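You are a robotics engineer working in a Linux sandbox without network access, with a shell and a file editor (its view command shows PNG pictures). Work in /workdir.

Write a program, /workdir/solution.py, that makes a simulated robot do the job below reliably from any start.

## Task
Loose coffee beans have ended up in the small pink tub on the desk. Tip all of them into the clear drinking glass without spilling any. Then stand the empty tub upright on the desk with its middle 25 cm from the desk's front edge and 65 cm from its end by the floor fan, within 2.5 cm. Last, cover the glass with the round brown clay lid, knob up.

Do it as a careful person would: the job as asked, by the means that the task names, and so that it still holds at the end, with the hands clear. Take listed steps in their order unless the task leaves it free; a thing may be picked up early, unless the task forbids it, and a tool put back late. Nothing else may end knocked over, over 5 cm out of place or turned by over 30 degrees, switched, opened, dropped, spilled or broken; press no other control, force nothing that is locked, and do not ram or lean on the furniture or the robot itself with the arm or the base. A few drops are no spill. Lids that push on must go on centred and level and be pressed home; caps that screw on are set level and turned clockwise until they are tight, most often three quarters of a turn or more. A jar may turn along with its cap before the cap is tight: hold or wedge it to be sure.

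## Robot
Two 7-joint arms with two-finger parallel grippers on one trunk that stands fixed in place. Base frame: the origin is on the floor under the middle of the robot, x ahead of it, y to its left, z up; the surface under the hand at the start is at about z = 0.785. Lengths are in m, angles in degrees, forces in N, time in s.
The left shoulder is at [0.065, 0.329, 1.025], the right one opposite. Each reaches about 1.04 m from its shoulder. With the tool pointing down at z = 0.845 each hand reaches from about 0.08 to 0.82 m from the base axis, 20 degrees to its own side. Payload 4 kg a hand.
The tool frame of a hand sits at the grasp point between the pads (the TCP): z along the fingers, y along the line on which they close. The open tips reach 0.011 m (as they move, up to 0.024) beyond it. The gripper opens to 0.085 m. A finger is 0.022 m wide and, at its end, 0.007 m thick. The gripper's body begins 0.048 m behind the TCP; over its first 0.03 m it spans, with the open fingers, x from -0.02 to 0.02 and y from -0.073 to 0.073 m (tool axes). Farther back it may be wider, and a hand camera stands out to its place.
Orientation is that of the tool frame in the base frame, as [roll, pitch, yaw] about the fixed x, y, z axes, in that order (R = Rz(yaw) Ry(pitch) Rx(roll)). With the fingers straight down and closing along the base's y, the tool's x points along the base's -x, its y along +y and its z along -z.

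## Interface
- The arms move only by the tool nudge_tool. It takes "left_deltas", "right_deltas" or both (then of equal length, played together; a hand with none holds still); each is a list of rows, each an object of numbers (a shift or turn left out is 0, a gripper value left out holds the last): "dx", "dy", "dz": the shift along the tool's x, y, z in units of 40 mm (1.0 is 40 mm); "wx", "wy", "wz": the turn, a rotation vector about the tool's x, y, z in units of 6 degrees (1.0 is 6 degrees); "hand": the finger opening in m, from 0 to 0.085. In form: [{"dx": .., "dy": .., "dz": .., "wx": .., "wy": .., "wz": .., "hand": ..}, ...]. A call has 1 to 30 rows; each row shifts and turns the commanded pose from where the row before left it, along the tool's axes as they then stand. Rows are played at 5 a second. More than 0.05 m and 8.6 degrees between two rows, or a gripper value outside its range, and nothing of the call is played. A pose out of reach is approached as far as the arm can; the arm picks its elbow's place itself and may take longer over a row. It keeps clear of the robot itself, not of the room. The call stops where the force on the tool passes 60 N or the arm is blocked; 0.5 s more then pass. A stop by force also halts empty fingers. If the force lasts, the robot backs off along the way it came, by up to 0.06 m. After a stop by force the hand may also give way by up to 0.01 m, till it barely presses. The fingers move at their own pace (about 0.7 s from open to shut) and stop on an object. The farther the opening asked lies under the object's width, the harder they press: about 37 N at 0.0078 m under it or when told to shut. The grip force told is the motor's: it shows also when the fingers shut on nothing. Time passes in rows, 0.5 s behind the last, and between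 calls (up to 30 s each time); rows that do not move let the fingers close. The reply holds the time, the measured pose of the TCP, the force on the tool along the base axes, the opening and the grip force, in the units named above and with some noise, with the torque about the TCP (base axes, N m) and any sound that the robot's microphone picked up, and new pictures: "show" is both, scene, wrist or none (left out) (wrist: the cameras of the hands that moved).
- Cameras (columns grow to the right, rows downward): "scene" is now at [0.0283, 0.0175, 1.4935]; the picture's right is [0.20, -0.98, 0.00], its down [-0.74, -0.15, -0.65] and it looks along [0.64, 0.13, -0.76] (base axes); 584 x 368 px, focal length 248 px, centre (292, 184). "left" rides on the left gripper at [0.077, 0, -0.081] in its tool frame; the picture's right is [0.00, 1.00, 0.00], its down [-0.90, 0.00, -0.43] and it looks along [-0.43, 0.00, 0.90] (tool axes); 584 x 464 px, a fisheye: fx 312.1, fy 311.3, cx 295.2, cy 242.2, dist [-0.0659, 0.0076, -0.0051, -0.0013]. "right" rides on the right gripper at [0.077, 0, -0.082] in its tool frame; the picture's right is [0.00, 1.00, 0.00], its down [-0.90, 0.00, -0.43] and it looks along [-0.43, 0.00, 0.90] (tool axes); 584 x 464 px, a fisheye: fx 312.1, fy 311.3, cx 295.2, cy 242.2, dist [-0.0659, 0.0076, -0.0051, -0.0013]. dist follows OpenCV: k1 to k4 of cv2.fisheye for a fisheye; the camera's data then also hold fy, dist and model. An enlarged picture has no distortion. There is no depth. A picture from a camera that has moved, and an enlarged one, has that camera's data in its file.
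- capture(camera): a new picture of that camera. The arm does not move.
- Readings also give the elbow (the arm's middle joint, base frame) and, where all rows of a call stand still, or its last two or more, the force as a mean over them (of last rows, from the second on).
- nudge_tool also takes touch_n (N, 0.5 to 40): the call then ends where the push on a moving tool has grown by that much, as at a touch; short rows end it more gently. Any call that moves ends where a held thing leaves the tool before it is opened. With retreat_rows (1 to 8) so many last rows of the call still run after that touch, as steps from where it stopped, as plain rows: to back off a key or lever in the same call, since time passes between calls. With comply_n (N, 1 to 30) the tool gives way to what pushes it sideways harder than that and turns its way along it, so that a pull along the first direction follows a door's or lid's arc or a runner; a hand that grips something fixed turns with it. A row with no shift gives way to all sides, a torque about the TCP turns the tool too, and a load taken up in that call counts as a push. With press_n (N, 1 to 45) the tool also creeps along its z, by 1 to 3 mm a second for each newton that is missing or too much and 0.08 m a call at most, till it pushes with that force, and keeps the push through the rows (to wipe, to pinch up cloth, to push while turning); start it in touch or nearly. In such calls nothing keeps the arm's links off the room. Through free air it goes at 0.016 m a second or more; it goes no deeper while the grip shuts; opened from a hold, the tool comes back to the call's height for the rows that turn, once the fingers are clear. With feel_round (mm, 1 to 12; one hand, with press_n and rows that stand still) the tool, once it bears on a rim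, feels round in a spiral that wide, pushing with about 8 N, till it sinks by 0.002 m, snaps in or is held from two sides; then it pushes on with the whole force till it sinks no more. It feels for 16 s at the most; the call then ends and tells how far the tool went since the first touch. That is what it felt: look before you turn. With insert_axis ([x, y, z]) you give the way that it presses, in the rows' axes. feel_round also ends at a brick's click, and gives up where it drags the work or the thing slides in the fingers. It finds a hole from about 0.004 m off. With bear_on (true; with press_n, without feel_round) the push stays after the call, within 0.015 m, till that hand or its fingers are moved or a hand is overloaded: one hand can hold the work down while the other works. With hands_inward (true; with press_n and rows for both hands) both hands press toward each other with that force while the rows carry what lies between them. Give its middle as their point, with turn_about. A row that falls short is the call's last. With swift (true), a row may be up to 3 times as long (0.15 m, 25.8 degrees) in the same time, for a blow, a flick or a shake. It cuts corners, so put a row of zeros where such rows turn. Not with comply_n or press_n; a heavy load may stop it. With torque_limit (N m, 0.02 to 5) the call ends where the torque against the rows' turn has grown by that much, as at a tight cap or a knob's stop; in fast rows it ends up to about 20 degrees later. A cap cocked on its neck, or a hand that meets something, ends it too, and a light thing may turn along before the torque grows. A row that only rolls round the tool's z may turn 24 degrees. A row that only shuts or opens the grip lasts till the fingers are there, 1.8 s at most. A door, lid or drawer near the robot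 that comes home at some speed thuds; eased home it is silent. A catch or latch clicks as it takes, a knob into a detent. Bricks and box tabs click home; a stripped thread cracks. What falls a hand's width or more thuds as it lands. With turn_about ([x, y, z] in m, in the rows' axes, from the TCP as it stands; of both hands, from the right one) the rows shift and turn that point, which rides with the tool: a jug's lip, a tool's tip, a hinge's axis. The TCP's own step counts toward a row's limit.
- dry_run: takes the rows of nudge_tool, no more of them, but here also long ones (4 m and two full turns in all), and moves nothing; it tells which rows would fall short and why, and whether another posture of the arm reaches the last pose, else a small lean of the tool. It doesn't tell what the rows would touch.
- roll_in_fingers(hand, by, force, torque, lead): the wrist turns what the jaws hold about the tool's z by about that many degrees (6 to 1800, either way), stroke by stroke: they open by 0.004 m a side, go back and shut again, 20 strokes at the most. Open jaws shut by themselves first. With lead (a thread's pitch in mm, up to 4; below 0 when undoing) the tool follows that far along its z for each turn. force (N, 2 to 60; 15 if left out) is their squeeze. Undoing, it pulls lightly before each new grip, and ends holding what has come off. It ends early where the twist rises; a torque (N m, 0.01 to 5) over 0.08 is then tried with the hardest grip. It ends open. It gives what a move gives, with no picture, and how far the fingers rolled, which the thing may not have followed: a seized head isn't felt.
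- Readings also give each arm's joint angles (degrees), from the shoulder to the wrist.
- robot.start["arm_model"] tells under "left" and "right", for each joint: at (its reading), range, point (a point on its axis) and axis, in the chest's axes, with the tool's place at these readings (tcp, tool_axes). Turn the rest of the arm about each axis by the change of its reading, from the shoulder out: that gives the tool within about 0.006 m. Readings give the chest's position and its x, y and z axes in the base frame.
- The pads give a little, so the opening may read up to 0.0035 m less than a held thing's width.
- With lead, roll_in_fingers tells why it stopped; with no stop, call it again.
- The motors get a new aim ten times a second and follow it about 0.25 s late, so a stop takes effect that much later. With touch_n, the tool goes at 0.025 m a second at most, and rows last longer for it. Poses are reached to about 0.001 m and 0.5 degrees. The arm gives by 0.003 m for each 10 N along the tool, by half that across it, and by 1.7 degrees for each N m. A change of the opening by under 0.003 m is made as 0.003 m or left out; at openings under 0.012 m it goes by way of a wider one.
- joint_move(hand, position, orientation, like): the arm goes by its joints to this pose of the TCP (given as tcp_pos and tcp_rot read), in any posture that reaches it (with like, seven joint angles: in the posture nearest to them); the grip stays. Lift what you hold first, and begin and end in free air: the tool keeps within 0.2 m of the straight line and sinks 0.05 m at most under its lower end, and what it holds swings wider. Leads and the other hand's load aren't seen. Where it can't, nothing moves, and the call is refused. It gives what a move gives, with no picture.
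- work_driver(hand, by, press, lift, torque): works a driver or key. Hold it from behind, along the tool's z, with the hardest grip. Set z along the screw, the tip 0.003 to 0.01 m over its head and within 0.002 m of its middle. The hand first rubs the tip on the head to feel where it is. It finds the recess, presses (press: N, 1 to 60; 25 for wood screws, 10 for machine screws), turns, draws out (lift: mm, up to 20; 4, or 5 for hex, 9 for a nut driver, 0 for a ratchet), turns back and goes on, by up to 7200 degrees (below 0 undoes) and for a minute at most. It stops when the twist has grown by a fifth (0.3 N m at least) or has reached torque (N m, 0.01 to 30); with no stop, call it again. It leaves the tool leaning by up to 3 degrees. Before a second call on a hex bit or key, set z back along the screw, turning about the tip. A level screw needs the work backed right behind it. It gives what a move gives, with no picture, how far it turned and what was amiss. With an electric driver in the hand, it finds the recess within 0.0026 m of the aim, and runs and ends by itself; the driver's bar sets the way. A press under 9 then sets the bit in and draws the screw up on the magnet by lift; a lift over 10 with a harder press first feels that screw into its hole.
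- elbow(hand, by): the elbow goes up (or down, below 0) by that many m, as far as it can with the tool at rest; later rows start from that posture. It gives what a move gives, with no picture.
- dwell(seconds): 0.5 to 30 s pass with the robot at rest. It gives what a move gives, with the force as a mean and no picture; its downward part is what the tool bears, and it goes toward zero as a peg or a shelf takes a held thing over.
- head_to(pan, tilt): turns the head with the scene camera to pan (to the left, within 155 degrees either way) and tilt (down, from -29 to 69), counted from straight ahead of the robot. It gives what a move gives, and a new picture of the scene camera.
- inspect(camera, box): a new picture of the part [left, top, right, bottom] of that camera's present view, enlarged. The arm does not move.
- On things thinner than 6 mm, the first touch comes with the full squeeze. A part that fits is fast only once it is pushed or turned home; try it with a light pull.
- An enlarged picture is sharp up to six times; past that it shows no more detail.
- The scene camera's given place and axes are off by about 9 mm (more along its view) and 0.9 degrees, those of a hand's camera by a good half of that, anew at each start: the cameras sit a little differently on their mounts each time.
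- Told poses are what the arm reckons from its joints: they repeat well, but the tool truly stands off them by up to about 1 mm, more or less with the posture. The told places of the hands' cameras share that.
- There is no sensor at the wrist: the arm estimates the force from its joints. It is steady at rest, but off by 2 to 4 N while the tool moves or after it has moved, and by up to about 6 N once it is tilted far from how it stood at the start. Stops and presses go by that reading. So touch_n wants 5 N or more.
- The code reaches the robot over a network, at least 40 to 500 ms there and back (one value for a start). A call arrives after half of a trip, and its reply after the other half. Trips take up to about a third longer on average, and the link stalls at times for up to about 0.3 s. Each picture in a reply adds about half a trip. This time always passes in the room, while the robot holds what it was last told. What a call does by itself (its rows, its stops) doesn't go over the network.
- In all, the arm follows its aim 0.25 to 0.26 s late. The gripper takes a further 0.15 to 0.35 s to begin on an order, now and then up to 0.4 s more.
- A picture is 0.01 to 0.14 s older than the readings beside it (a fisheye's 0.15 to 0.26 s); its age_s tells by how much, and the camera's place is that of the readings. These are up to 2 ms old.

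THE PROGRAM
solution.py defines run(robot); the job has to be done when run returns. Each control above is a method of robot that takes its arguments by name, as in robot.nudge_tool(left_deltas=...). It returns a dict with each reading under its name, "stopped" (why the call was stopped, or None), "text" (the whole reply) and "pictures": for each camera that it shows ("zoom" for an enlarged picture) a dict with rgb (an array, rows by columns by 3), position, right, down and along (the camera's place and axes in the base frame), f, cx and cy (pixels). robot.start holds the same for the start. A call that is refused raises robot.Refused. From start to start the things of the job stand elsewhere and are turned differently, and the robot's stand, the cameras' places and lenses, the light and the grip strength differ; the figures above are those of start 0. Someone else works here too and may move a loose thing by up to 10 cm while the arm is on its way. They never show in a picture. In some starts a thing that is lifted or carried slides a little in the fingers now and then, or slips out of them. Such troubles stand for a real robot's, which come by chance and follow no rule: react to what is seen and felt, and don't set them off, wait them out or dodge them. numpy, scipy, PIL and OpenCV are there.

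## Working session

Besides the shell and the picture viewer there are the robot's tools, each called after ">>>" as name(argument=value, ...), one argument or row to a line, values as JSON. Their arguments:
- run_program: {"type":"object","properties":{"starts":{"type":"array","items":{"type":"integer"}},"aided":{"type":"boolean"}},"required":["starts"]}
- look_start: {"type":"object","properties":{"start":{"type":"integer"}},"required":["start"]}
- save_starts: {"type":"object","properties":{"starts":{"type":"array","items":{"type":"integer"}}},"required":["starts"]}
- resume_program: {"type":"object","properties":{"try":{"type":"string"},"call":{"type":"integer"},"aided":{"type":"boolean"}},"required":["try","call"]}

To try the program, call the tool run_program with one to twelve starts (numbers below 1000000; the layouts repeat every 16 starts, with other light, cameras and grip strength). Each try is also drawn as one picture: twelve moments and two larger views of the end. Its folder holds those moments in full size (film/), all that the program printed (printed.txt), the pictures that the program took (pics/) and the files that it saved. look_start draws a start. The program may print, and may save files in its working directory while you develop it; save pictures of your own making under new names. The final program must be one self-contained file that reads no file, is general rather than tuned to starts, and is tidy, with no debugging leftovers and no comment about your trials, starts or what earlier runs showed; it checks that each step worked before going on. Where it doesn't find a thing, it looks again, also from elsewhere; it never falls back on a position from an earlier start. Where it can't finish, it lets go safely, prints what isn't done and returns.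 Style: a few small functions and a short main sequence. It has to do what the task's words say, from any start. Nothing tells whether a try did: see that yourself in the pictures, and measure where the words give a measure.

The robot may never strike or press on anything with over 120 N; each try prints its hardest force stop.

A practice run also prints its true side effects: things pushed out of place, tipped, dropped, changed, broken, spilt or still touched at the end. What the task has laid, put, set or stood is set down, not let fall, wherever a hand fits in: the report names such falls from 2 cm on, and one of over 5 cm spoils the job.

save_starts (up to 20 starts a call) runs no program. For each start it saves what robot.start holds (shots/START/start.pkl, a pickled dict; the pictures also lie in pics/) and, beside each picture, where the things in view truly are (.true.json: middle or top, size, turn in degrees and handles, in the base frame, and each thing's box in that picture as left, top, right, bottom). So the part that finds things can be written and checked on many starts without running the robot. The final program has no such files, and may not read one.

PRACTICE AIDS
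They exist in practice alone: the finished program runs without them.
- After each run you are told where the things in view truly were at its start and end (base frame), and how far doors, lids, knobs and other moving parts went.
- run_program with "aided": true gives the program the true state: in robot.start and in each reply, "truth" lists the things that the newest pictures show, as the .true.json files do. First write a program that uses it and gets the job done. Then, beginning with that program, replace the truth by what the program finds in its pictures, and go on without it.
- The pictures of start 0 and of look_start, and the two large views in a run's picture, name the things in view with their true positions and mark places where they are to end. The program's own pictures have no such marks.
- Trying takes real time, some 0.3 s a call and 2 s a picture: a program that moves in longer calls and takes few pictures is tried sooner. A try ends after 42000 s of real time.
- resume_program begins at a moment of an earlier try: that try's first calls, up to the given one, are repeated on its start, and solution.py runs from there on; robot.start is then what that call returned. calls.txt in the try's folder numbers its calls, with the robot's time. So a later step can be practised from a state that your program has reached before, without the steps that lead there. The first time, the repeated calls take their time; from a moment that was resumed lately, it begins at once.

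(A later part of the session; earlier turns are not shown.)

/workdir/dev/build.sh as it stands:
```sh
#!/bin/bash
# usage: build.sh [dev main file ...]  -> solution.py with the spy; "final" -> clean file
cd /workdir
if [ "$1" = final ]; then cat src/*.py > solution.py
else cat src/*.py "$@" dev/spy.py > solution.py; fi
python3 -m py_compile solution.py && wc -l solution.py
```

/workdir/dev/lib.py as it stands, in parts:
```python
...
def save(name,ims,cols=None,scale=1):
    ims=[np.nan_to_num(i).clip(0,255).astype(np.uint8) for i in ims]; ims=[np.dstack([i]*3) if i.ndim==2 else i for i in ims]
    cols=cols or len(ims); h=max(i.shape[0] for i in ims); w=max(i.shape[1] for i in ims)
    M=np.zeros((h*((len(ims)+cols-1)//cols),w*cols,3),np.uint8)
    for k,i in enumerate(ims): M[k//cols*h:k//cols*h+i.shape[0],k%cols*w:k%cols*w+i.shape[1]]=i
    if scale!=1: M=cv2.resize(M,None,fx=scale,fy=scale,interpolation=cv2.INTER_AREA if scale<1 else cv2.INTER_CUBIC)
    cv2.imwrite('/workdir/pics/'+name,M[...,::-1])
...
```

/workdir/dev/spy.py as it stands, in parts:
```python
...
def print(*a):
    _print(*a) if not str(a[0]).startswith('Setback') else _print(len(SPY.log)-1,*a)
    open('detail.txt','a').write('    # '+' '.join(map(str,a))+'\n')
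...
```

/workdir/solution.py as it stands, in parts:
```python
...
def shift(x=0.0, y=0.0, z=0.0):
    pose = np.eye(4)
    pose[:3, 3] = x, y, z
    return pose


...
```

View /workdir/runs/022_start117/film.png

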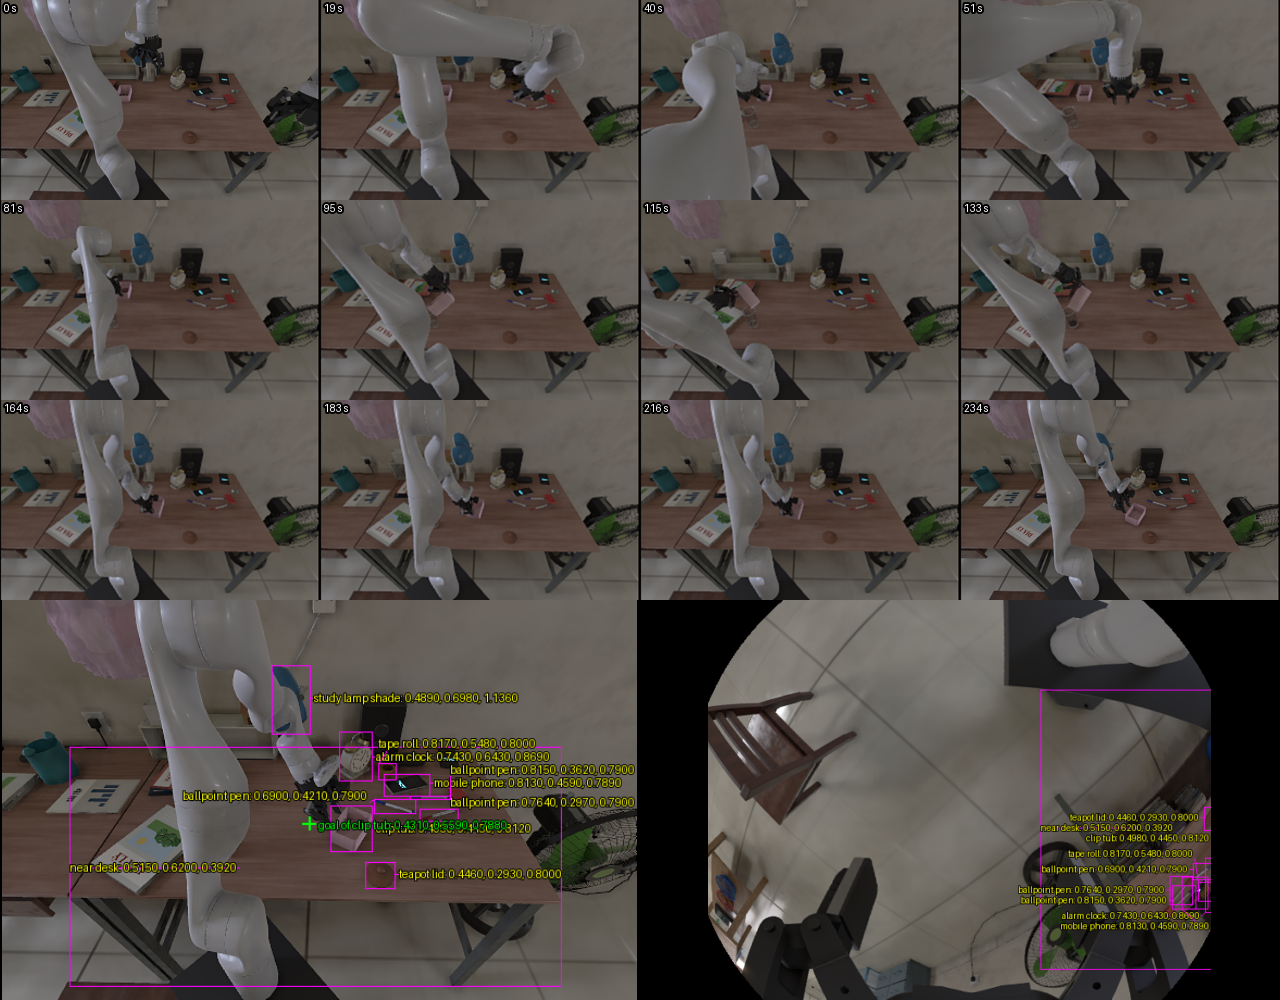

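```bash
cd /workdir; cat runs/022_start117/calls.txt | tr '\n' ';'; echo; ls runs/022_start117/pics | grep png | tr '\n' ' '; echo; cat dev/lib.py; cat dev/resume.py; cat dev/sim.py
```

```text
1 12.8 s joint_move;2 14.7 s nudge_tool;3 17.5 s joint_move;4 18.6 s nudge_tool;5 22.9 s joint_move;6 24.0 s nudge_tool;7 28.8 s joint_move;8 29.9 s nudge_tool;9 39.9 s joint_move;10 41.0 s nudge_tool;11 45.3 s joint_move;12 46.4 s nudge_tool;13 50.1 s joint_move;14 51.1 s nudge_tool;15 66.8 s nudge_tool;16 68.0 s nudge_tool;17 69.9 s nudge_tool;18 71.0 s nudge_tool;19 74.5 s nudge_tool;20 75.6 s nudge_tool;21 77.8 s nudge_tool;22 79.5 s nudge_tool;23 80.6 s nudge_tool;24 87.5 s nudge_tool;25 88.5 s nudge_tool;26 94.9 s nudge_tool;27 96.0 s nudge_tool;28 102.2 s nudge_tool;29 103.3 s nudge_tool;30 108.9 s nudge_tool;31 110.0 s nudge_tool;32 114.3 s nudge_tool;33 115.3 s nudge_tool;34 119.2 s nudge_tool;35 120.3 s nudge_tool;36 124.9 s nudge_tool;37 126.0 s nudge_tool;38 133.2 s nudge_tool;39 139.7 s nudge_tool;40 146.2 s nudge_tool;41 147.3 s nudge_tool;42 149.1 s nudge_tool;43 150.3 s nudge_tool;44 152.3 s nudge_tool;45 153.4 s nudge_tool;46 155.2 s nudge_tool;47 156.3 s nudge_tool;48 158.0 s nudge_tool;49 159.1 s nudge_tool;50 160.9 s nudge_tool;51 161.9 s nudge_tool;52 163.7 s nudge_tool;53 164.8 s nudge_tool;54 166.6 s nudge_tool;55 167.8 s nudge_tool;56 172.2 s nudge_tool;57 173.2 s nudge_tool;58 175.0 s nudge_tool;59 176.1 s nudge_tool;60 180.3 s nudge_tool;61 181.3 s nudge_tool;62 183.1 s nudge_tool;63 184.2 s nudge_tool;64 185.9 s nudge_tool;65 187.0 s nudge_tool;66 188.8 s nudge_tool;67 189.9 s nudge_tool;68 191.9 s nudge_tool;69 193.0 s nudge_tool;70 194.8 s nudge_tool;71 196.4 s nudge_tool;72 197.5 s nudge_tool;73 199.1 s nudge_tool;74 201.8 s nudge_tool;75 202.9 s nudge_tool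;76 204.7 s nudge_tool;77 206.1 s nudge_tool;78 207.2 s nudge_tool;79 208.8 s nudge_tool;80 210.5 s nudge_tool;81 211.6 s nudge_tool;82 213.2 s nudge_tool;83 215.0 s nudge_tool;84 216.1 s nudge_tool;85 217.7 s nudge_tool;86 222.2 s nudge_tool;87 223.3 s nudge_tool;88 224.8 s nudge_tool;89 227.0 s nudge_tool;90 228.1 s nudge_tool;91 230.6 s nudge_tool;92 232.5 s nudge_tool;93 233.6 s nudge_tool;
000_left.png 000_right.png 000_scene.png 005_left.png 008_left.png 011_left.png 015_left.png 018_left.png 020_left.png 024_left.png 026_left.png 029_left.png 032_left.png 036_left.png 039_left.png 042_left.png 045_left.png 047_left.png 050_left.png 053_left.png 059_left.png 063_left.png 068_left.png 073_left.png 077_left.png 082_left.png 087_left.png 091_left.png 095_left.png 098_left.png 102_left.png 105_left.png 108_left.png 112_left.png 115_left.png 119_left.png 
import sys,pickle,glob,os,time
sys.path.insert(0,'/workdir/dev')
from layouts import layout
for n in sorted(glob.glob('/workdir/src/*.py')):
    if 'main' not in n: exec(compile(open(n).read(),n,'exec'))
def load_run(d):
    log=pickle.load(open(f'{d}/log.pkl','rb')); s=int(d.split('start')[-1])
    st,th=layout(s%16)
    D=th['near desk']; desk=shift(*D['centre'][:2],DESK_Z)@turn(z=D['yaw'])@shift(-.3525,-.635)
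    name='right' if s%16==1 else 'left'
    pics=[r['pictures'][name] for n,k,r in log if name in r.get('pictures',{})]
    return log,th,desk,name,pics
def save(name,ims,cols=None,scale=1):
    ims=[np.nan_to_num(i).clip(0,255).astype(np.uint8) for i in ims]; ims=[np.dstack([i]*3) if i.ndim==2 else i for i in ims]
    cols=cols or len(ims); h=max(i.shape[0] for i in ims); w=max(i.shape[1] for i in ims)
    M=np.zeros((h*((len(ims)+cols-1)//cols),w*cols,3),np.uint8)
    for k,i in enumerate(ims): M[k//cols*h:k//cols*h+i.shape[0],k%cols*w:k%cols*w+i.shape[1]]=i
    if scale!=1: M=cv2.resize(M,None,fx=scale,fy=scale,interpolation=cv2.INTER_AREA if scale<1 else cv2.INTER_CUBIC)
    cv2.imwrite('/workdir/pics/'+name,M[...,::-1])
def tool_of(r,name):
    T=shift(*r[name+'_tcp_pos']); T[:3,:3]=Rotation.from_euler('xyz',r[name+'_tcp_rot'],degrees=True).as_matrix(); return T
def mkview(r,name,mount=np.eye(4),wood=(0,0),slack=.001):
    v=View(r['pictures'][name],tool_of(r,name),r[name+'_gripper_width']).corrected(mount,wood,slack); v.rgb=r['pictures'][name]['rgb']
    return v
def looks(d):
    log=pickle.load(open(f'{d}/log.pkl','rb'))
    for L in pickle.load(open(f'{d}/looks.pkl','rb')):
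        if L['call']>=len(log): continue
        r=log[L['call']][2]; v=mkview(r,L['name'],L['mount'],L['wood']); T={t.name:t for t in loose_things()}
        for n,(p,f) in L['poses'].items(): T[n].pose=p
        yield L,r,v,T
def look_at(d,call): return next(x for x in looks(d) if x[0]['call']==call)
def replies(log,name): return [r for n,k,r in log if name in r.get('pictures',{})]
def wood_of(views,desk):
    g=ground(desk,np.arange(0.02,.3,.01),np.arange(.1,.9,.01))
    return np.nanmedian(np.concatenate([v.at(g)[:2].reshape(2,-1) for v in views],1),1)
def truths(th):
    return dict(tub=shift(*th['clip tub']['centre'][:2],.84)@turn(z=th['clip tub']['yaw']),glass=shift(*th['drinking glass']['centre'][:2],DESK_Z),lid=shift(*th['teapot lid']['centre'][:2],DESK_Z+KNOB_Z))
np.set_printoptions(suppress=True,linewidth=200,legacy='1.25')
def overlay(v,ptsets,scale=4,margin=15,gain=1.6,img=None):
    P=[v.project(p) for p in ptsets]; A=np.concatenate(P); lo=np.maximum(A.min(0).astype(int)-margin,0); hi=np.minimum(A.max(0).astype(int)+margin,v.rgb.shape[1::-1])
    src=v.rgb*gain if img is None else np.dstack([np.nan_to_num(img)]*3)
    im=cv2.resize(src[lo[1]:hi[1],lo[0]:hi[0]].clip(0,255).astype(np.uint8),None,fx=scale,fy=scale,interpolation=cv2.INTER_CUBIC)
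    for p,c in zip(P,[(0,255,0),(255,255,0),(0,255,255),(255,0,0)]):
        for q in (p-lo+.5)*scale-.5: cv2.circle(im,tuple(q.round().astype(int).tolist()),1,c,-1)
    return im
import pickle as _p
def resumed(robot,d,call):
    """Job state of an earlier try just after the look at this call."""
    log=_p.load(open(f'/workdir/runs/{d}/log.pkl','rb')); Ls=_p.load(open(f'/workdir/runs/{d}/looks.pkl','rb'))
    now=robot.start; robot.start=log[0][2]; job=Job(robot); job.hand.read(now); job.idle.read(now)
    L=[l for l in Ls if l['call']<=call][-1]
    job.mount,job.wood,job.desk=L['mount'],L['wood'],L['desk']; job.held=L.get('after',L)['held']
    for t in job.things:
        t.pose,t.floor=L['poses'][t.name]; t.pose=L.get('after',{}).get('poses',{}).get(t.name,t.pose)
        if t.name==L['load']: job.load=t
    job.fixed+=[[x,y,z,z,0,r] for (x,y,z),r in zip(place(job.desk@shift(.375,.72,.35),SHADE_BALLS[:,:3]),SHADE_BALLS[:,3])]
    return job
"""Kinematic rehearsal: python3 dev/sim.py JITTER SEED [layouts]"""
exec(open('/workdir/dev/lib.py').read())
exec(compile(open('/workdir/src/g_main.py').read(),'g_main','exec'))
CL={'clock':((.53,.49,.084),(.11,.07,.168),-50),'speaker':((.665,.39,.112),(.075,.16,.225),0),'organiser':((.65,1.05,.075),(.5,.1,.15),-90),
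 'books':((.475,1.1,.017),(.18,.26,.034),0),'atlas':((.165,1.11,.007),(.19,.265,.014),62),'tape':((.515,.37,.015),(.06,.06,.03),0),'house':((.648,.87,.19),(.068,.084,.082),0),
 'lampbase':((.64,.71,.1),(.12,.12,.2),0),'pen':((.335,.37,.005),(.14,.01,.01),65),'phone':((.45,.31,.005),(.072,.148,.009),20),'case':((.585,.28,.02),(.06,.14,.04),0)}
def boxgap(c,r,desk):
    out={}
    for n,(p,s,y) in CL.items():
        q=np.abs(place(inverse(desk@shift(*p)@turn(z=y)),c))-np.array(s)/2
        out[n]=(np.linalg.norm(np.maximum(q,0),axis=1)+np.minimum(q.max(1),0)-r).min()
    return out
class Fake:
    class Refused(Exception): pass
    def __init__(s,st): s.start=st
def rehearse(s,jit,seed,verbose=False):
    st,th=layout(s); rs=np.random.default_rng(seed)
    D=th['near desk']; desk=shift(*D['centre'][:2],DESK_Z)@turn(z=D['yaw'])@shift(-.3525,-.635)
    T=truths(th)
    if jit<0:
        while True:
            P=dict(tub=rs.uniform([.33,.6],[.51,.9]),glass=rs.uniform([.05,.64],[.24,.9]),lid=rs.uniform([.04,.28],[.23,.7]))
            if all(np.linalg.norm(P[a]-P[b])>.12 for a in P for b in P if a<b) and min(np.linalg.norm(P[n]-SPOT) for n in('glass','lid'))>.12: break
        T=dict(tub=desk@shift(*P['tub'],TUB_HEIGHT),glass=desk@shift(*P['glass']),lid=desk@shift(*P['lid'],KNOB_Z))
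    if jit>0:
        for _ in range(1000):
            n=rs.choice(['tub','glass','lid']); a=rs.uniform(0,6.28); r=rs.uniform(.4,1)*jit
            N=dict(T); N[n]=shift(r*np.cos(a),r*np.sin(a))@T[n]@turn(z=rs.uniform(-20,20)*(n=='tub'))
            P={k:place(inverse(desk),v[:3,3])[:2] for k,v in N.items()}
            ok=all(np.linalg.norm(P[a]-P[b])>.115 for a in P for b in P if a<b) and P[n][0]>.045 and min(boxgap(N[n][None,:3,3]*[1,1,0]+[0,0,DESK_Z+.01],0,desk).values())>.07 and (n=='tub' or np.linalg.norm(P[n]-SPOT)>.11)
            if ok: T=N; break
    job=Job(Fake(st)); job.random=np.random.default_rng(seed); hand=job.hand; arm=hand.arm; job.desk=desk
    job.lamp=[[*p[:2],p[2],p[2],0,r] for p,r in zip(place(desk@shift(.375,.72,.35),SHADE_BALLS[:,:3]),SHADE_BALLS[:,3])]
    for t in job.things: t.pose,t.missing=T[t.name],False
    worst={}; stats=dict(rows=0,spare=99,elbow=9,fails=[])
    def play(rows,**o):
        stopped=None
        for row in rows:
            if 'hand' in row:
                hand.opening=row['hand'] or min(job.things,key=lambda t:np.linalg.norm(t.pose[:3,3]-hand.pose[:3,3])).width
                continue
            goal=hand.pose@shift(*[0.04*row.get(a,0) for a in('dx','dy','dz')])@turn(*[6*row.get(a,0) for a in('wx','wy','wz')])
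            q,miss,pts=arm.reach(hand.joints[None],goal[None],4); hand.joints=q[0]
            hand.pose=goal if miss[0]<.004 else arm.forward(q)[0][0]
            stats['rows']+=1; stats['spare']=min(stats['spare'],np.minimum(q[0]-arm.limits[:,0],arm.limits[:,1]-q[0]).min()); stats['elbow']=min(stats['elbow'],pts[0,3,2])
            B=np.r_[HAND_BALLS,FINGER_BALLS]; c=place(hand.pose,B[:,:3]); r=B[:,3]
            limb=pts[0,3]+np.arange(0,1,1/6)[:,None]*(pts[0,5]-pts[0,3]); c=np.r_[c,limb]; r=np.r_[r,np.full(6,ARM_RADIUS)]
            if job.load: b=place(hand.pose@job.held,job.load.body); c=np.r_[c,b]; r=np.r_[r,np.zeros(len(b))]
            for n,g in boxgap(c,r,desk).items(): worst[n]=min(worst.get(n,9),g)
            if o.get('touch_n')==5 and job.load:
                z=(hand.pose@job.held)[2,3]-job.load.pose_z-DESK_Z
                if z<(GLASS_HEIGHT if job.load is job.lid and z>.1 else 0): stopped='touch'; break
        return dict(stopped=stopped)
    hand.play=play
    job.look=lambda sought=None: (sought and setattr(sought,'missing',False)) or True
    globals()['beans_left']=lambda job:False
    last=desk@shift(.06,.62,.31)@aim(0,5); hand.pose,hand.joints,hand.opening=last,arm.posture(last),OPEN
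    globals()['print']=lambda *a:stats['fails'].append(a[0][9:30])
    t0=time.time(); res=[]; Q=[]
    for step in (tip_beans,stand_tub,cover_glass,stand_tub):
        res.append(attempt(job,step)); Q.append(hand.joints.round().astype(int).tolist())
        if not res[-1]: break
    del globals()['print']
    P={k:place(inverse(desk),v[:3,3])[:2].round(2).tolist() for k,v in T.items()}
    w=sorted(worst.items(),key=lambda kv:kv[1])[:3]
    print(f"{s:2d} {'ok ' if all(res) else 'FAIL'+str(len(res))} rows {stats['rows']} spare {stats['spare']:.0f} elbow {stats['elbow']:.2f} {' '.join(f'{n} {g*1000:.0f}' for n,g in w)} {time.time()-t0:.0f}s {P if jit else ''} {len(stats['fails']) or ''} {set(stats['fails']) or ''}",Q if verbose else '',flush=True)
if __name__=='__main__':
    for s in map(int,sys.argv[3:] or range(16)): rehearse(s,float(sys.argv[1]),s+100*int(sys.argv[2]))
```

View /workdir/pics/lids_021.png

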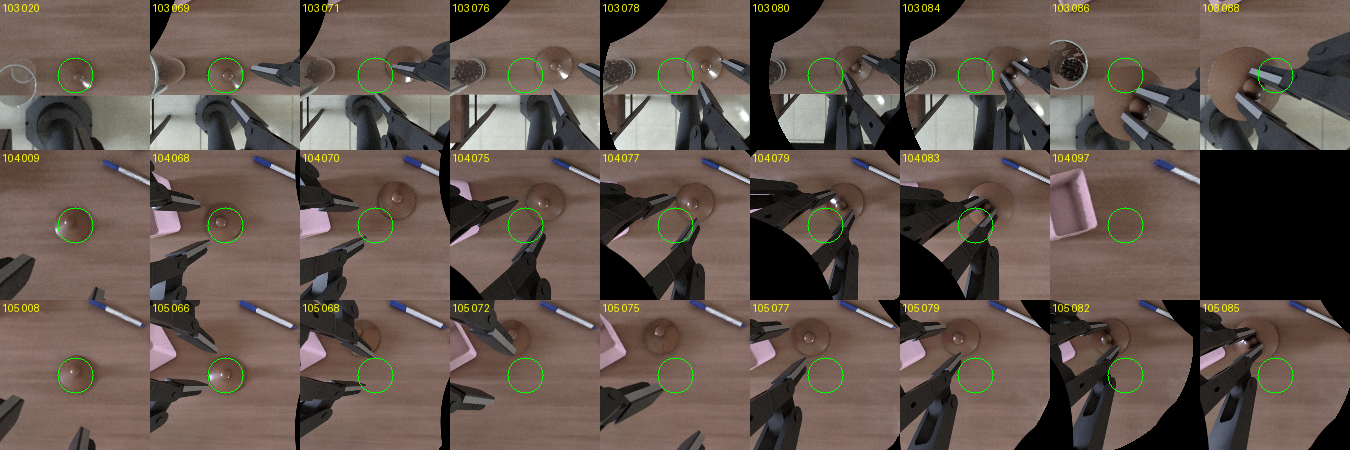

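```bash
cd /workdir; cp solution.py /tmp/solution_021.py; dev/build.sh; cat dev/timeline.py
```

```text
1183 solution.py
exec(open('/workdir/dev/lib.py').read())
log=pickle.load(open(sys.argv[1]+'/log.pkl','rb'))
last={}
for i,(n,k,r) in enumerate(log):
    name='left' if 'right_deltas' not in k and k.get('hand')!='right' else 'right'
    o=f"{i} t{r['t']:.1f} {n[:5]} {len(k.get(name+'_deltas',[]))} {r[name+'_tcp_pos']} w{r[name+'_gripper_width']*1000:.1f} F{r[name+'_ft_force']} {'PIC' if r.get('pictures') else ''} {(r.get('stopped') or '')[:40]}"
    for t in r.get('truth',[]) or []:
        if t['name'] in('clip tub','drinking glass','teapot lid'):
            v=(t['centre'],t.get('yaw'),t.get('tilt'))
            if last.get(t['name'])!=v: o+=f" | {t['name'].split()[-1]} {v}"
            last[t['name']]=v
    print(o)
```

>>> run_program(
  starts=[117],
  aided=true,
)

```text
start 117: the program ran to its end; ended at 211 s after 68 calls; force stops 0; side effects: none; picture: runs/023_start117/film.png
truly, at the start (base frame, m): clip tub middle [0.388, 0.824, 0.812], turned 45.0 degrees; drinking glass middle [0.193, 0.661, 0.845], turned -163.0 degrees; near desk middle [0.515, 0.62, 0.392], turned 45.0 degrees; teapot lid middle [0.446, 0.293, 0.8], turned 118.0 degrees; study lamp shade middle [0.489, 0.698, 1.136], turned to -70.0 degrees (shut -70.0, open 10.0)
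truly, at the end (base frame, m): clip tub middle [0.434, 0.559, 0.812], turned 30.0 degrees; drinking glass middle [0.193, 0.661, 0.845], turned -163.0 degrees; near desk middle [0.515, 0.62, 0.392], turned 45.0 degrees; teapot lid middle [0.191, 0.657, 0.92], turned -149.0 degrees; study lamp shade middle [0.489, 0.698, 1.136], turned to -70.0 degrees (shut -70.0, open 10.0); ballpoint pen middle [0.69, 0.421, 0.79], turned 110.0 degrees
truly, parts that move: study lamp shade turns from -70 (shut) to 10 (open) degrees: -70 at the start, -70 to -70 on the way, -70 at the end; study lamp switch slides from 0 (shut) to 14 (open) mm: 0 at the start, 0 to 0 on the way, 0 at the end; clock winding key turns from 0 (shut) to 360 (open) degrees: -0 at the start, -0 to -0 on the way, -0 at the end
 14 t51 survey left spot [0.4326 0.5598]: tube[2,2,1] glasse[0,1,0] lide[2,1,0]
Done.
```

```bash
cd /workdir; cat > dev/probe117.py <<'EOF'

def run(robot):
    import pickle
    s = robot.start
    print({k: v for k, v in s.items() if k not in ("pictures", "text", "arm_model", "truth")})
    print("arm_model" in s, s.get("text"))
    pickle.dump(s, open("start.pkl", "wb"))
    T = shift(*s["left_tcp_pos"]); T[:3, :3] = Rotation.from_euler("xyz", s["left_tcp_rot"], degrees=True).as_matrix()
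    d = T[:3, :3].T @ [0, 0, -0.006] / 0.04
    rows = [dict(dx=d[0], dy=d[1], dz=d[2])] * 3
    print("DRY", robot.dry_run(left_deltas=rows)["text"])
    for _ in range(2):
        print("GO", robot.nudge_tool(left_deltas=rows[:2])["text"])
EOF
cat src/*.py dev/probe117.py > solution.py
```

```text
(no output)
```

>>> resume_program(
  try="022_start117",
  call=42,
  aided=true,
)

```text
start 117: the program ran to its end; ended at 152 s after 3 calls; force stops 0; side effects: clip tub is still touched; picture: runs/024_start117/film.png
truly, at the start (base frame, m): clip tub middle [0.388, 0.824, 0.812], turned 45.0 degrees; drinking glass middle [0.193, 0.661, 0.845], turned -163.0 degrees; near desk middle [0.515, 0.62, 0.392], turned 45.0 degrees; teapot lid middle [0.446, 0.293, 0.8], turned 118.0 degrees; study lamp shade middle [0.489, 0.698, 1.136], turned to -70.0 degrees (shut -70.0, open 10.0)
truly, at the end (base frame, m): clip tub middle [0.439, 0.563, 0.825], turned 31.0 degrees; drinking glass middle [0.193, 0.661, 0.845], turned -163.0 degrees; near desk middle [0.515, 0.62, 0.392], turned 45.0 degrees; teapot lid middle [0.446, 0.293, 0.8], turned 118.0 degrees; ballpoint pen middle [0.69, 0.421, 0.79], turned 110.0 degrees; study lamp shade middle [0.489, 0.698, 1.136], turned to -70.0 degrees (shut -70.0, open 10.0); alarm clock middle [0.743, 0.643, 0.869], turned -5.0 degrees; clock winding key middle [0.746, 0.687, 0.853], turned to -0.0 degrees (shut 0.0, open 360.0); tape roll middle [0.817, 0.548, 0.8], turned -2.0 degrees; mobile phone middle [0.813, 0.459, 0.789], turned 65.0 degrees; school atlas middle [0.046, 0.824, 0.792], turned 107.0 degrees
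truly, parts that move: study lamp shade turns from -70 (shut) to 10 (open) degrees: -70 at the start, -70 to -70 on the way, -70 at the end; study lamp switch slides from 0 (shut) to 14 (open) mm: 0 at the start, 0 to 0 on the way, 0 at the end; clock winding key turns from 0 (shut) to 360 (open) degrees: -0 at the start, -0 to -0 on the way, -0 at the end
43.2]}
True t: 149.1
left_tcp_pos: [0.3809, 0.531, 0.8597]
left_tcp_rot: [-168.4, -23.0, -63.6]
left_ft_force: [-4.6, -1.6, 18.5]
left_torque: [-0.28, -0.48, 0.0]
left_gripper_width: 0.0032
left_grasp_force: 31.8
left_joint angles: [-44.3, 25.8, 11.3, 122.2, -47.5, 43.5, 154.2]
left_elbow: [0.1879, 0.462, 1.403]
right_tcp_pos: [0.2497, -0.5503, 1.1999]
right_tcp_rot: [-179.8, 0.0, -180.0]
right_ft_force: [-0.7, 2.1, 0.6]
right_torque: [-0.12, -0.25, -0.13]
right_gripper_width: 0.0852
right_grasp_force: 0.0
right_joint angles: [26.8, -10.4, 62.0, 82.1, -170.4, -102.5, 36.9]
right_elbow: [0.001, -0.37, 1.4399]
left joints allow a turn about the tool's z of: [140.0, -350.0]
chest position: [-0.0005, -0.0003, 1.0249]
chest axes: [[1.0, 0.0, 0.0003], [0.0, 1.0, 0.0004], [-0.0003, -0.0004, 1.0]]
head pan, tilt: [46.6, 43.2]
DRY every row is in reach
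GO t: 150.7
left_tcp_pos: [0.3823, 0.5322, 0.859]
left_tcp_rot: [-167.6, -23.0, -63.9]
left_ft_force: [-5.9, -4.8, 42.3]
left_torque: [-0.28, -0.62, 0.06]
left_gripper_width: 0.0036
left_grasp_force: 32.6
left_joint angles: [-44.9, 26.0, 10.8, 122.4, -48.5, 42.9, 155.5]
left_elbow: [0.187, 0.4649, 1.4032]
right_tcp_pos: [0.2494, -0.5512, 1.1997]
right_tcp_rot: [-179.8, 0.1, -180.0]
right_ft_force: [-0.9, 2.0, 0.6]
right_torque: [-0.12, -0.27, -0.14]
right_gripper_width: 0.0852
right_grasp_force: 0.0
right_joint angles: [26.8, -10.4, 62.0, 82.1, -170.4, -102.5, 36.9]
right_elbow: [0.001, -0.37, 1.4399]
left joints allow a turn about the tool's z of: [140.0, -360.0]
chest position: [-0.0007, -0.0009, 1.0246]
chest axes: [[1.0, 0.0, 0.0006], [0.0, 1.0, 0.0009], [-0.0006, -0.0009, 1.0]]
head pan, tilt: [46.6, 43.2]
GO t: 152.0
left_tcp_pos: [0.3813, 0.5328, 0.8456]
left_tcp_rot: [-167.2, -23.2, -64.1]
left_ft_force: [-6.5, -1.5, 40.4]
left_torque: [-0.45, -0.82, -0.1]
left_gripper_width: 0.0032
left_grasp_force: 31.8
left_joint angles: [-46.6, 27.8, 9.4, 123.3, -51.0, 41.0, 159.2]
left_elbow: [0.192, 0.477, 1.3959]
right_tcp_pos: [0.2495, -0.551, 1.1998]
right_tcp_rot: [-179.8, 0.1, -180.0]
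right_ft_force: [-1.0, 1.4, 1.5]
right_torque: [-0.08, -0.24, -0.09]
right_gripper_width: 0.0852
right_grasp_force: 0.1
right_joint angles: [26.8, -10.4, 62.0, 82.1, -170.4, -102.5, 36.9]
right_elbow: [0.001, -0.37, 1.4399]
left joints allow a turn about the tool's z of: [130.0, -360.0]
chest position: [-0.0006, -0.0007, 1.0246]
chest axes: [[1.0, 0.0, 0.0006], [0.0, 1.0, 0.0008], [-0.0006, -0.0008, 1.0]]
head pan, tilt: [46.6, 43.2]
```

View /workdir/runs/024_start117/film.png

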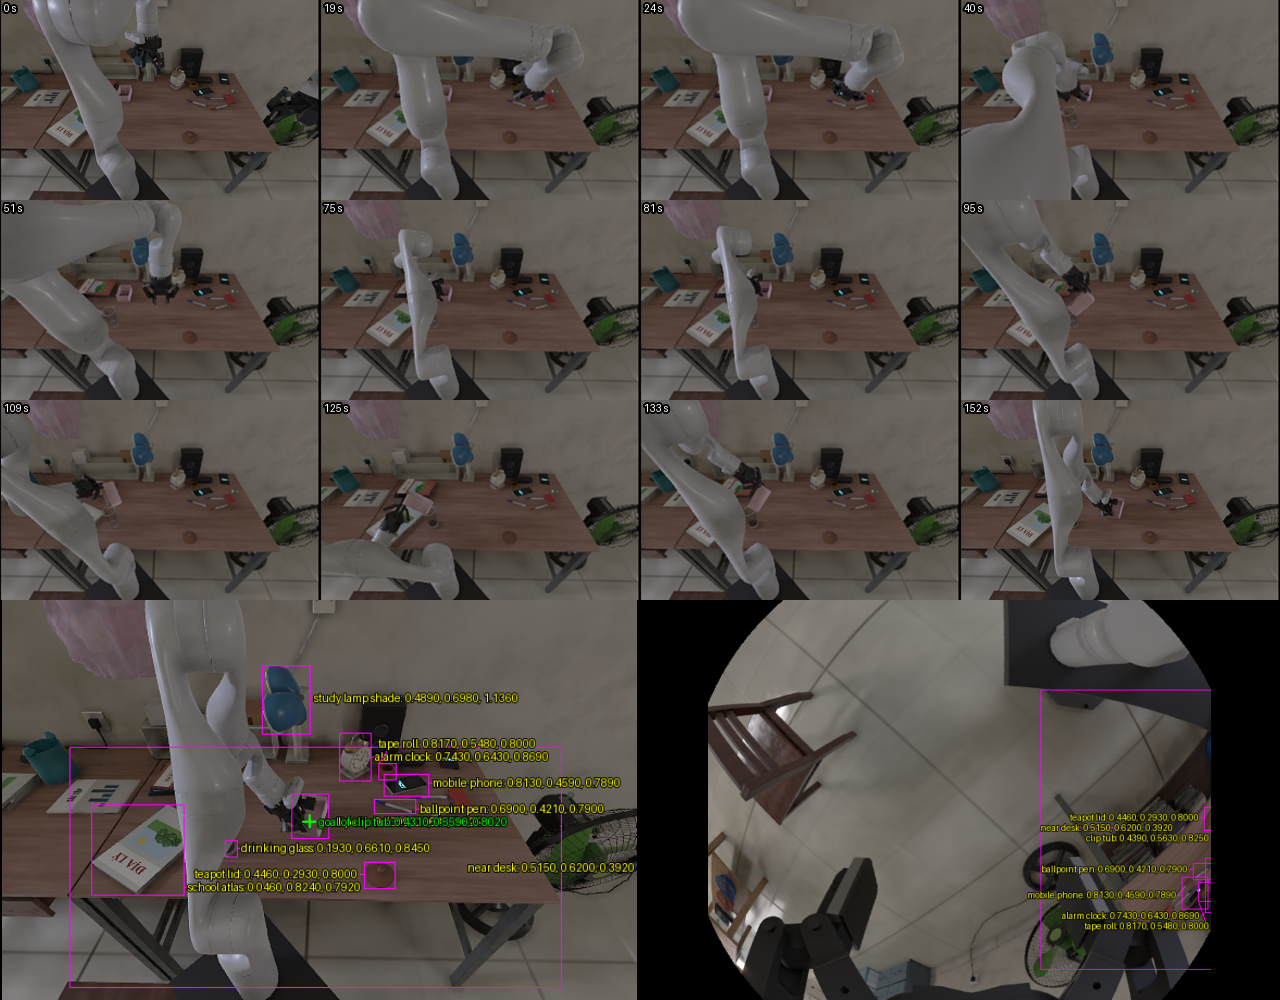

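```bash
cd /workdir; cp /tmp/solution_021.py solution.py; head -c 3000 runs/024_start117/printed.txt; ls runs/024_start117 runs/024_start117/pics; python3 - <<'EOF'
from PIL import Image, ImageDraw
import numpy as np
N=['032','036','042','050','053','059','063','077','087','098','105','115']
T=[]
for n in N:
    im=Image.open(f'/workdir/runs/022_start117/pics/{n}_left.png').convert('RGB').crop((60,60,524,464)).resize((348,303))
    im=Image.fromarray(np.clip(np.array(im)*1.4,0,255).astype(np.uint8)); ImageDraw.Draw(im).text((3,3),n,fill=(255,255,0)); T.append(np.array(im))
Image.fromarray(np.vstack([np.hstack(T[i:i+4]) for i in range(0,12,4)])).save('/workdir/pics/m117.png')
EOF
```

```text
{'stopped': None, 't': 149.1, 'left_tcp_pos': [0.3809, 0.531, 0.8597], 'left_tcp_rot': [-168.4, -23.0, -63.6], 'left_ft_force': [-4.6, -1.6, 18.5], 'left_torque': [-0.28, -0.48, 0.0], 'left_gripper_width': 0.0032, 'left_grasp_force': 31.8, 'left_joint angles': [-44.3, 25.8, 11.3, 122.2, -47.5, 43.5, 154.2], 'left_elbow': [0.1879, 0.462, 1.403], 'right_tcp_pos': [0.2497, -0.5503, 1.1999], 'right_tcp_rot': [-179.8, 0.0, -180.0], 'right_ft_force': [-0.7, 2.1, 0.6], 'right_torque': [-0.12, -0.25, -0.13], 'right_gripper_width': 0.0852, 'right_grasp_force': 0.0, 'right_joint angles': [26.8, -10.4, 62.0, 82.1, -170.4, -102.5, 36.9], 'right_elbow': [0.001, -0.37, 1.4399], "left joints allow a turn about the tool's z of": [140.0, -350.0], 'chest position': [-0.0005, -0.0003, 1.0249], 'chest axes': [[1.0, 0.0, 0.0003], [0.0, 1.0, 0.0004], [-0.0003, -0.0004, 1.0]], 'head pan, tilt': [46.6, 43.2]}
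True t: 149.1
left_tcp_pos: [0.3809, 0.531, 0.8597]
left_tcp_rot: [-168.4, -23.0, -63.6]
left_ft_force: [-4.6, -1.6, 18.5]
left_torque: [-0.28, -0.48, 0.0]
left_gripper_width: 0.0032
left_grasp_force: 31.8
left_joint angles: [-44.3, 25.8, 11.3, 122.2, -47.5, 43.5, 154.2]
left_elbow: [0.1879, 0.462, 1.403]
right_tcp_pos: [0.2497, -0.5503, 1.1999]
right_tcp_rot: [-179.8, 0.0, -180.0]
right_ft_force: [-0.7, 2.1, 0.6]
right_torque: [-0.12, -0.25, -0.13]
right_gripper_width: 0.0852
right_grasp_force: 0.0
right_joint angles: [26.8, -10.4, 62.0, 82.1, -170.4, -102.5, 36.9]
right_elbow: [0.001, -0.37, 1.4399]
left joints allow a turn about the tool's z of: [140.0, -350.0]
chest position: [-0.0005, -0.0003, 1.0249]
chest axes: [[1.0, 0.0, 0.0003], [0.0, 1.0, 0.0004], [-0.0003, -0.0004, 1.0]]
head pan, tilt: [46.6, 43.2]
DRY every row is in reach
GO t: 150.7
left_tcp_pos: [0.3823, 0.5322, 0.859]
left_tcp_rot: [-167.6, -23.0, -63.9]
left_ft_force: [-5.9, -4.8, 42.3]
left_torque: [-0.28, -0.62, 0.06]
left_gripper_width: 0.0036
left_grasp_force: 32.6
left_joint angles: [-44.9, 26.0, 10.8, 122.4, -48.5, 42.9, 155.5]
left_elbow: [0.187, 0.4649, 1.4032]
right_tcp_pos: [0.2494, -0.5512, 1.1997]
right_tcp_rot: [-179.8, 0.1, -180.0]
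right_ft_force: [-0.9, 2.0, 0.6]
right_torque: [-0.12, -0.27, -0.14]
right_gripper_width: 0.0852
right_grasp_force: 0.0
right_joint angles: [26.8, -10.4, 62.0, 82.1, -170.4, -102.5, 36.9]
right_elbow: [0.001, -0.37, 1.4399]
left joints allow a turn about the tool's z of: [140.0, -360.0]
chest position: [-0.0007, -0.0009, 1.0246]
chest axes: [[1.0, 0.0, 0.0006], [0.0, 1.0, 0.0009], [-0.0006, -0.0009, 1.0]]
head pan, tilt: [46.6, 43.2]
GO t: 152.0
left_tcp_pos: [0.3813, 0.5328, 0.8456]
left_tcp_rot: [-167.2, -23.2, -64.1]
left_ft_force: [-6.5, -1.5, 40.4]
left_torque: [-0.45, -0.82, -0.1]
left_gripper_width: 0.0032
left_grasp_force: 31.8
left_joint angles: [-46.6, 27.8, 9.4, 123.3, -51.0, 41.0, 159.2]
left_elbow: [0.192, 0.477, 1.3959]
right_tcp_pos: [0.2495, -0.551, 1.1998]
right_tcp_rot: [-179.8, 0.1, -180.0]
right_ft_force: [-1.0, 1.4, 1.5]
right_torque:runs/024_start117:
calls.txt
film
film.png
printed.txt
solution.py
start.pklls: cannot access 'runs/024_start117/pics': No such file or directory
```

View /workdir/pics/m117.png

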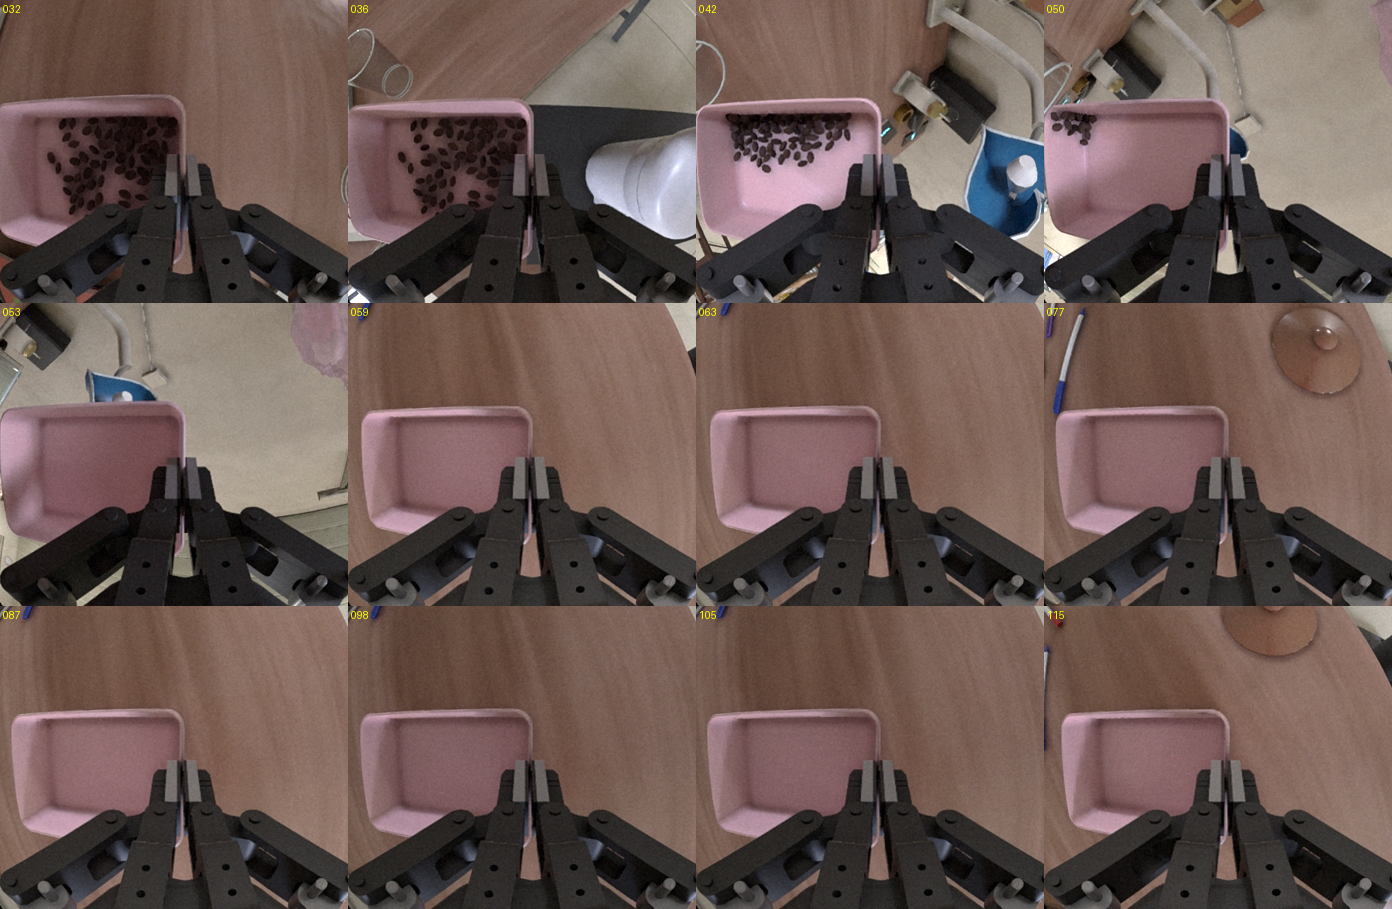

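```bash
cd /workdir; cat > /tmp/probe.py <<'EOF'
def run(robot):
    import pickle
    s = robot.start
    pickle.dump(s, open("start.pkl", "wb"))
    print(s["left_tcp_pos"], s["left_tcp_rot"], s["left_ft_force"], s["left_gripper_width"])
    print([t for t in s.get("truth", []) if t["name"] == "clip tub"])
EOF
cp /tmp/probe.py solution.py; cat dev/loadeval.py; cat dev/slides.py
```

```text
exec(open('/workdir/dev/lib.py').read())
NM={'tub':'clip tub','lid':'teapot lid'}; MID={'tub':-0.0275,'lid':-0.011}
if not os.path.exists('/tmp/loads.pkl') or 'fresh' in sys.argv:
    S=[]
    for d in sorted(glob.glob('/workdir/runs/01[6-9]_*')+glob.glob('/workdir/runs/02*')):
        if not os.path.exists(d+'/looks.pkl'): continue
        seq=None
        for L,r,v,T in looks(d):
            if not L['load']: seq=None; continue
            t={t['name']:t for t in r.get('truth',[]) or []}.get(NM[L['load']])
            if seq is None: seq=dict(d=d[-11:],name=L['load'],held=L['held'],looks=[]); S.append(seq)
            del v.rgb; v.colour=v.colour.astype(np.float16)
            seq['looks'].append((L['call'],v.__dict__,t))
    pickle.dump(S,open('/tmp/loads.pkl','wb'))
S=pickle.load(open('/tmp/loads.pkl','rb')); T={t.name:t for t in loose_things()}
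def variant(tries):
    def f(v,thing,held):
        tool=v.tool; pads=tool@shift(z=.01); inside=inverse(pads)@tool@held; best=0; out=held
        for sag,spread,reach,enough in tries:
            pose,fits,_=fit([v],pads@turn(y=sag)@inside,thing.shape,thing.edge,spread,reach)
            if fits>best: best,out=fits,inverse(tool)@pose
            if fits>enough: break
        return out,best
    return f
def evaluate(f,label,show=4.5):
    E={'tub':[],'lid':[]}
    for s in S:
        held=s['held']
        for call,dct,t in s['looks']:
            v=View.__new__(View); v.__dict__.update(dct); v.colour=v.colour.astype(np.float32)
            if v.opening<.001: break
            held,best=f(v,T[s['name']],held); P=v.tool@held
            if not t: continue
            e=(place(P,[0,0,MID[s['name']]])-t['centre'])*1000; tl=np.degrees(np.arccos(min(P[2,2],1)))-t.get('tilt',0)
            E[s['name']].append((np.linalg.norm(e),abs(tl),best))
            if np.linalg.norm(e)>show or abs(tl)>show or best<.75: print('   ',s['d'],call,s['name'],e.round(),round(tl,1),round(best,2))
    for n,e in E.items(): e=np.array(e); print(label,n,len(e),'mm',np.percentile(e[:,0],[50,90,100]).round(1),'deg',np.percentile(e[:,1],[50,90,100]).round(1),'fit',np.percentile(e[:,2],[0,5,50]).round(2),flush=True)
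SAGS=(0,10,-10,22,-22,35,-35); W=[0.005,0.005,0.003,2,4,2]
if __name__=='__main__':
    evaluate(variant([(s,W,.01,.8) for s in SAGS]),'old')
    evaluate(variant([(0,[.001,.001,.0005,.3,.6,.3],.004,.75)]+[(s,W,.01,.8) for s in SAGS]),'narrow first')
exec(open('/workdir/dev/lib.py').read())
for d in sorted(sum([glob.glob('/workdir/runs/'+p+'_*') for p in sys.argv[1:]],[])):
    if not os.path.exists(d+'/log.pkl'): continue
    log,th,desk,name,_=load_run(d); last=None; o=''
    for i,(n,k,r) in enumerate(log):
        w=r[name+'_gripper_width']
        if not .001<w<.03: last=None; continue
        nm='clip tub' if w<.01 else 'teapot lid'
        t={t['name']:t for t in r.get('truth',[]) or []}.get(nm)
        if not t: continue
        c=place(inverse(tool_of(r,name)),t['centre'])*1000
        if last is not None and np.linalg.norm(c-last)>2.6: o+=f' [{i} {nm[-3:]} {(c-last).round().astype(int).tolist()} tilt {t.get("tilt")}]'
        last=c
    print(d[-11:],o)
```

>>> resume_program(
  try="022_start117",
  call=41,
  aided=true,
)

```text
start 117: the program ran to its end; ended at 148 s after 0 calls; force stops 0; side effects: clip tub is still touched; picture: runs/025_start117/film.png
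truly, at the start (base frame, m): clip tub middle [0.388, 0.824, 0.812], turned 45.0 degrees; drinking glass middle [0.193, 0.661, 0.845], turned -163.0 degrees; near desk middle [0.515, 0.62, 0.392], turned 45.0 degrees; teapot lid middle [0.446, 0.293, 0.8], turned 118.0 degrees; study lamp shade middle [0.489, 0.698, 1.136], turned to -70.0 degrees (shut -70.0, open 10.0)
truly, at the end (base frame, m): clip tub middle [0.436, 0.56, 0.827], turned 30.0 degrees; near desk middle [0.515, 0.62, 0.392], turned 45.0 degrees; teapot lid middle [0.446, 0.293, 0.8], turned 118.0 degrees; study lamp shade middle [0.489, 0.698, 1.136], turned to -70.0 degrees (shut -70.0, open 10.0); ballpoint pen middle [0.69, 0.421, 0.79], turned 110.0 degrees; alarm clock middle [0.743, 0.643, 0.869], turned -5.0 degrees; tape roll middle [0.817, 0.548, 0.8], turned -2.0 degrees; mobile phone middle [0.813, 0.459, 0.789], turned 65.0 degrees
truly, parts that move: study lamp shade turns from -70 (shut) to 10 (open) degrees: -70 at the start, -70 to -70 on the way, -70 at the end; study lamp switch slides from 0 (shut) to 14 (open) mm: 0 at the start, 0 to 0 on the way, 0 at the end; clock winding key turns from 0 (shut) to 360 (open) degrees: -0 at the start, -0 to -0 on the way, -0 at the end
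[0.3808, 0.5337, 0.8721] [-176.2, -25.1, -61.7] [-5.1, 1.2, -0.6] 0.0029
[{'name': 'clip tub', 'centre': [0.436, 0.56, 0.827], 'size': [0.12, 0.085, 0.055], 'yaw': 30.0, 'tilt': 3, 'foot_top_z': [0.796, 0.858]}]
```

```bash
cd /workdir; cp /tmp/solution_021.py solution.py; ls runs | tail -3
```

```text
023_start117
024_start117
025_start117
```

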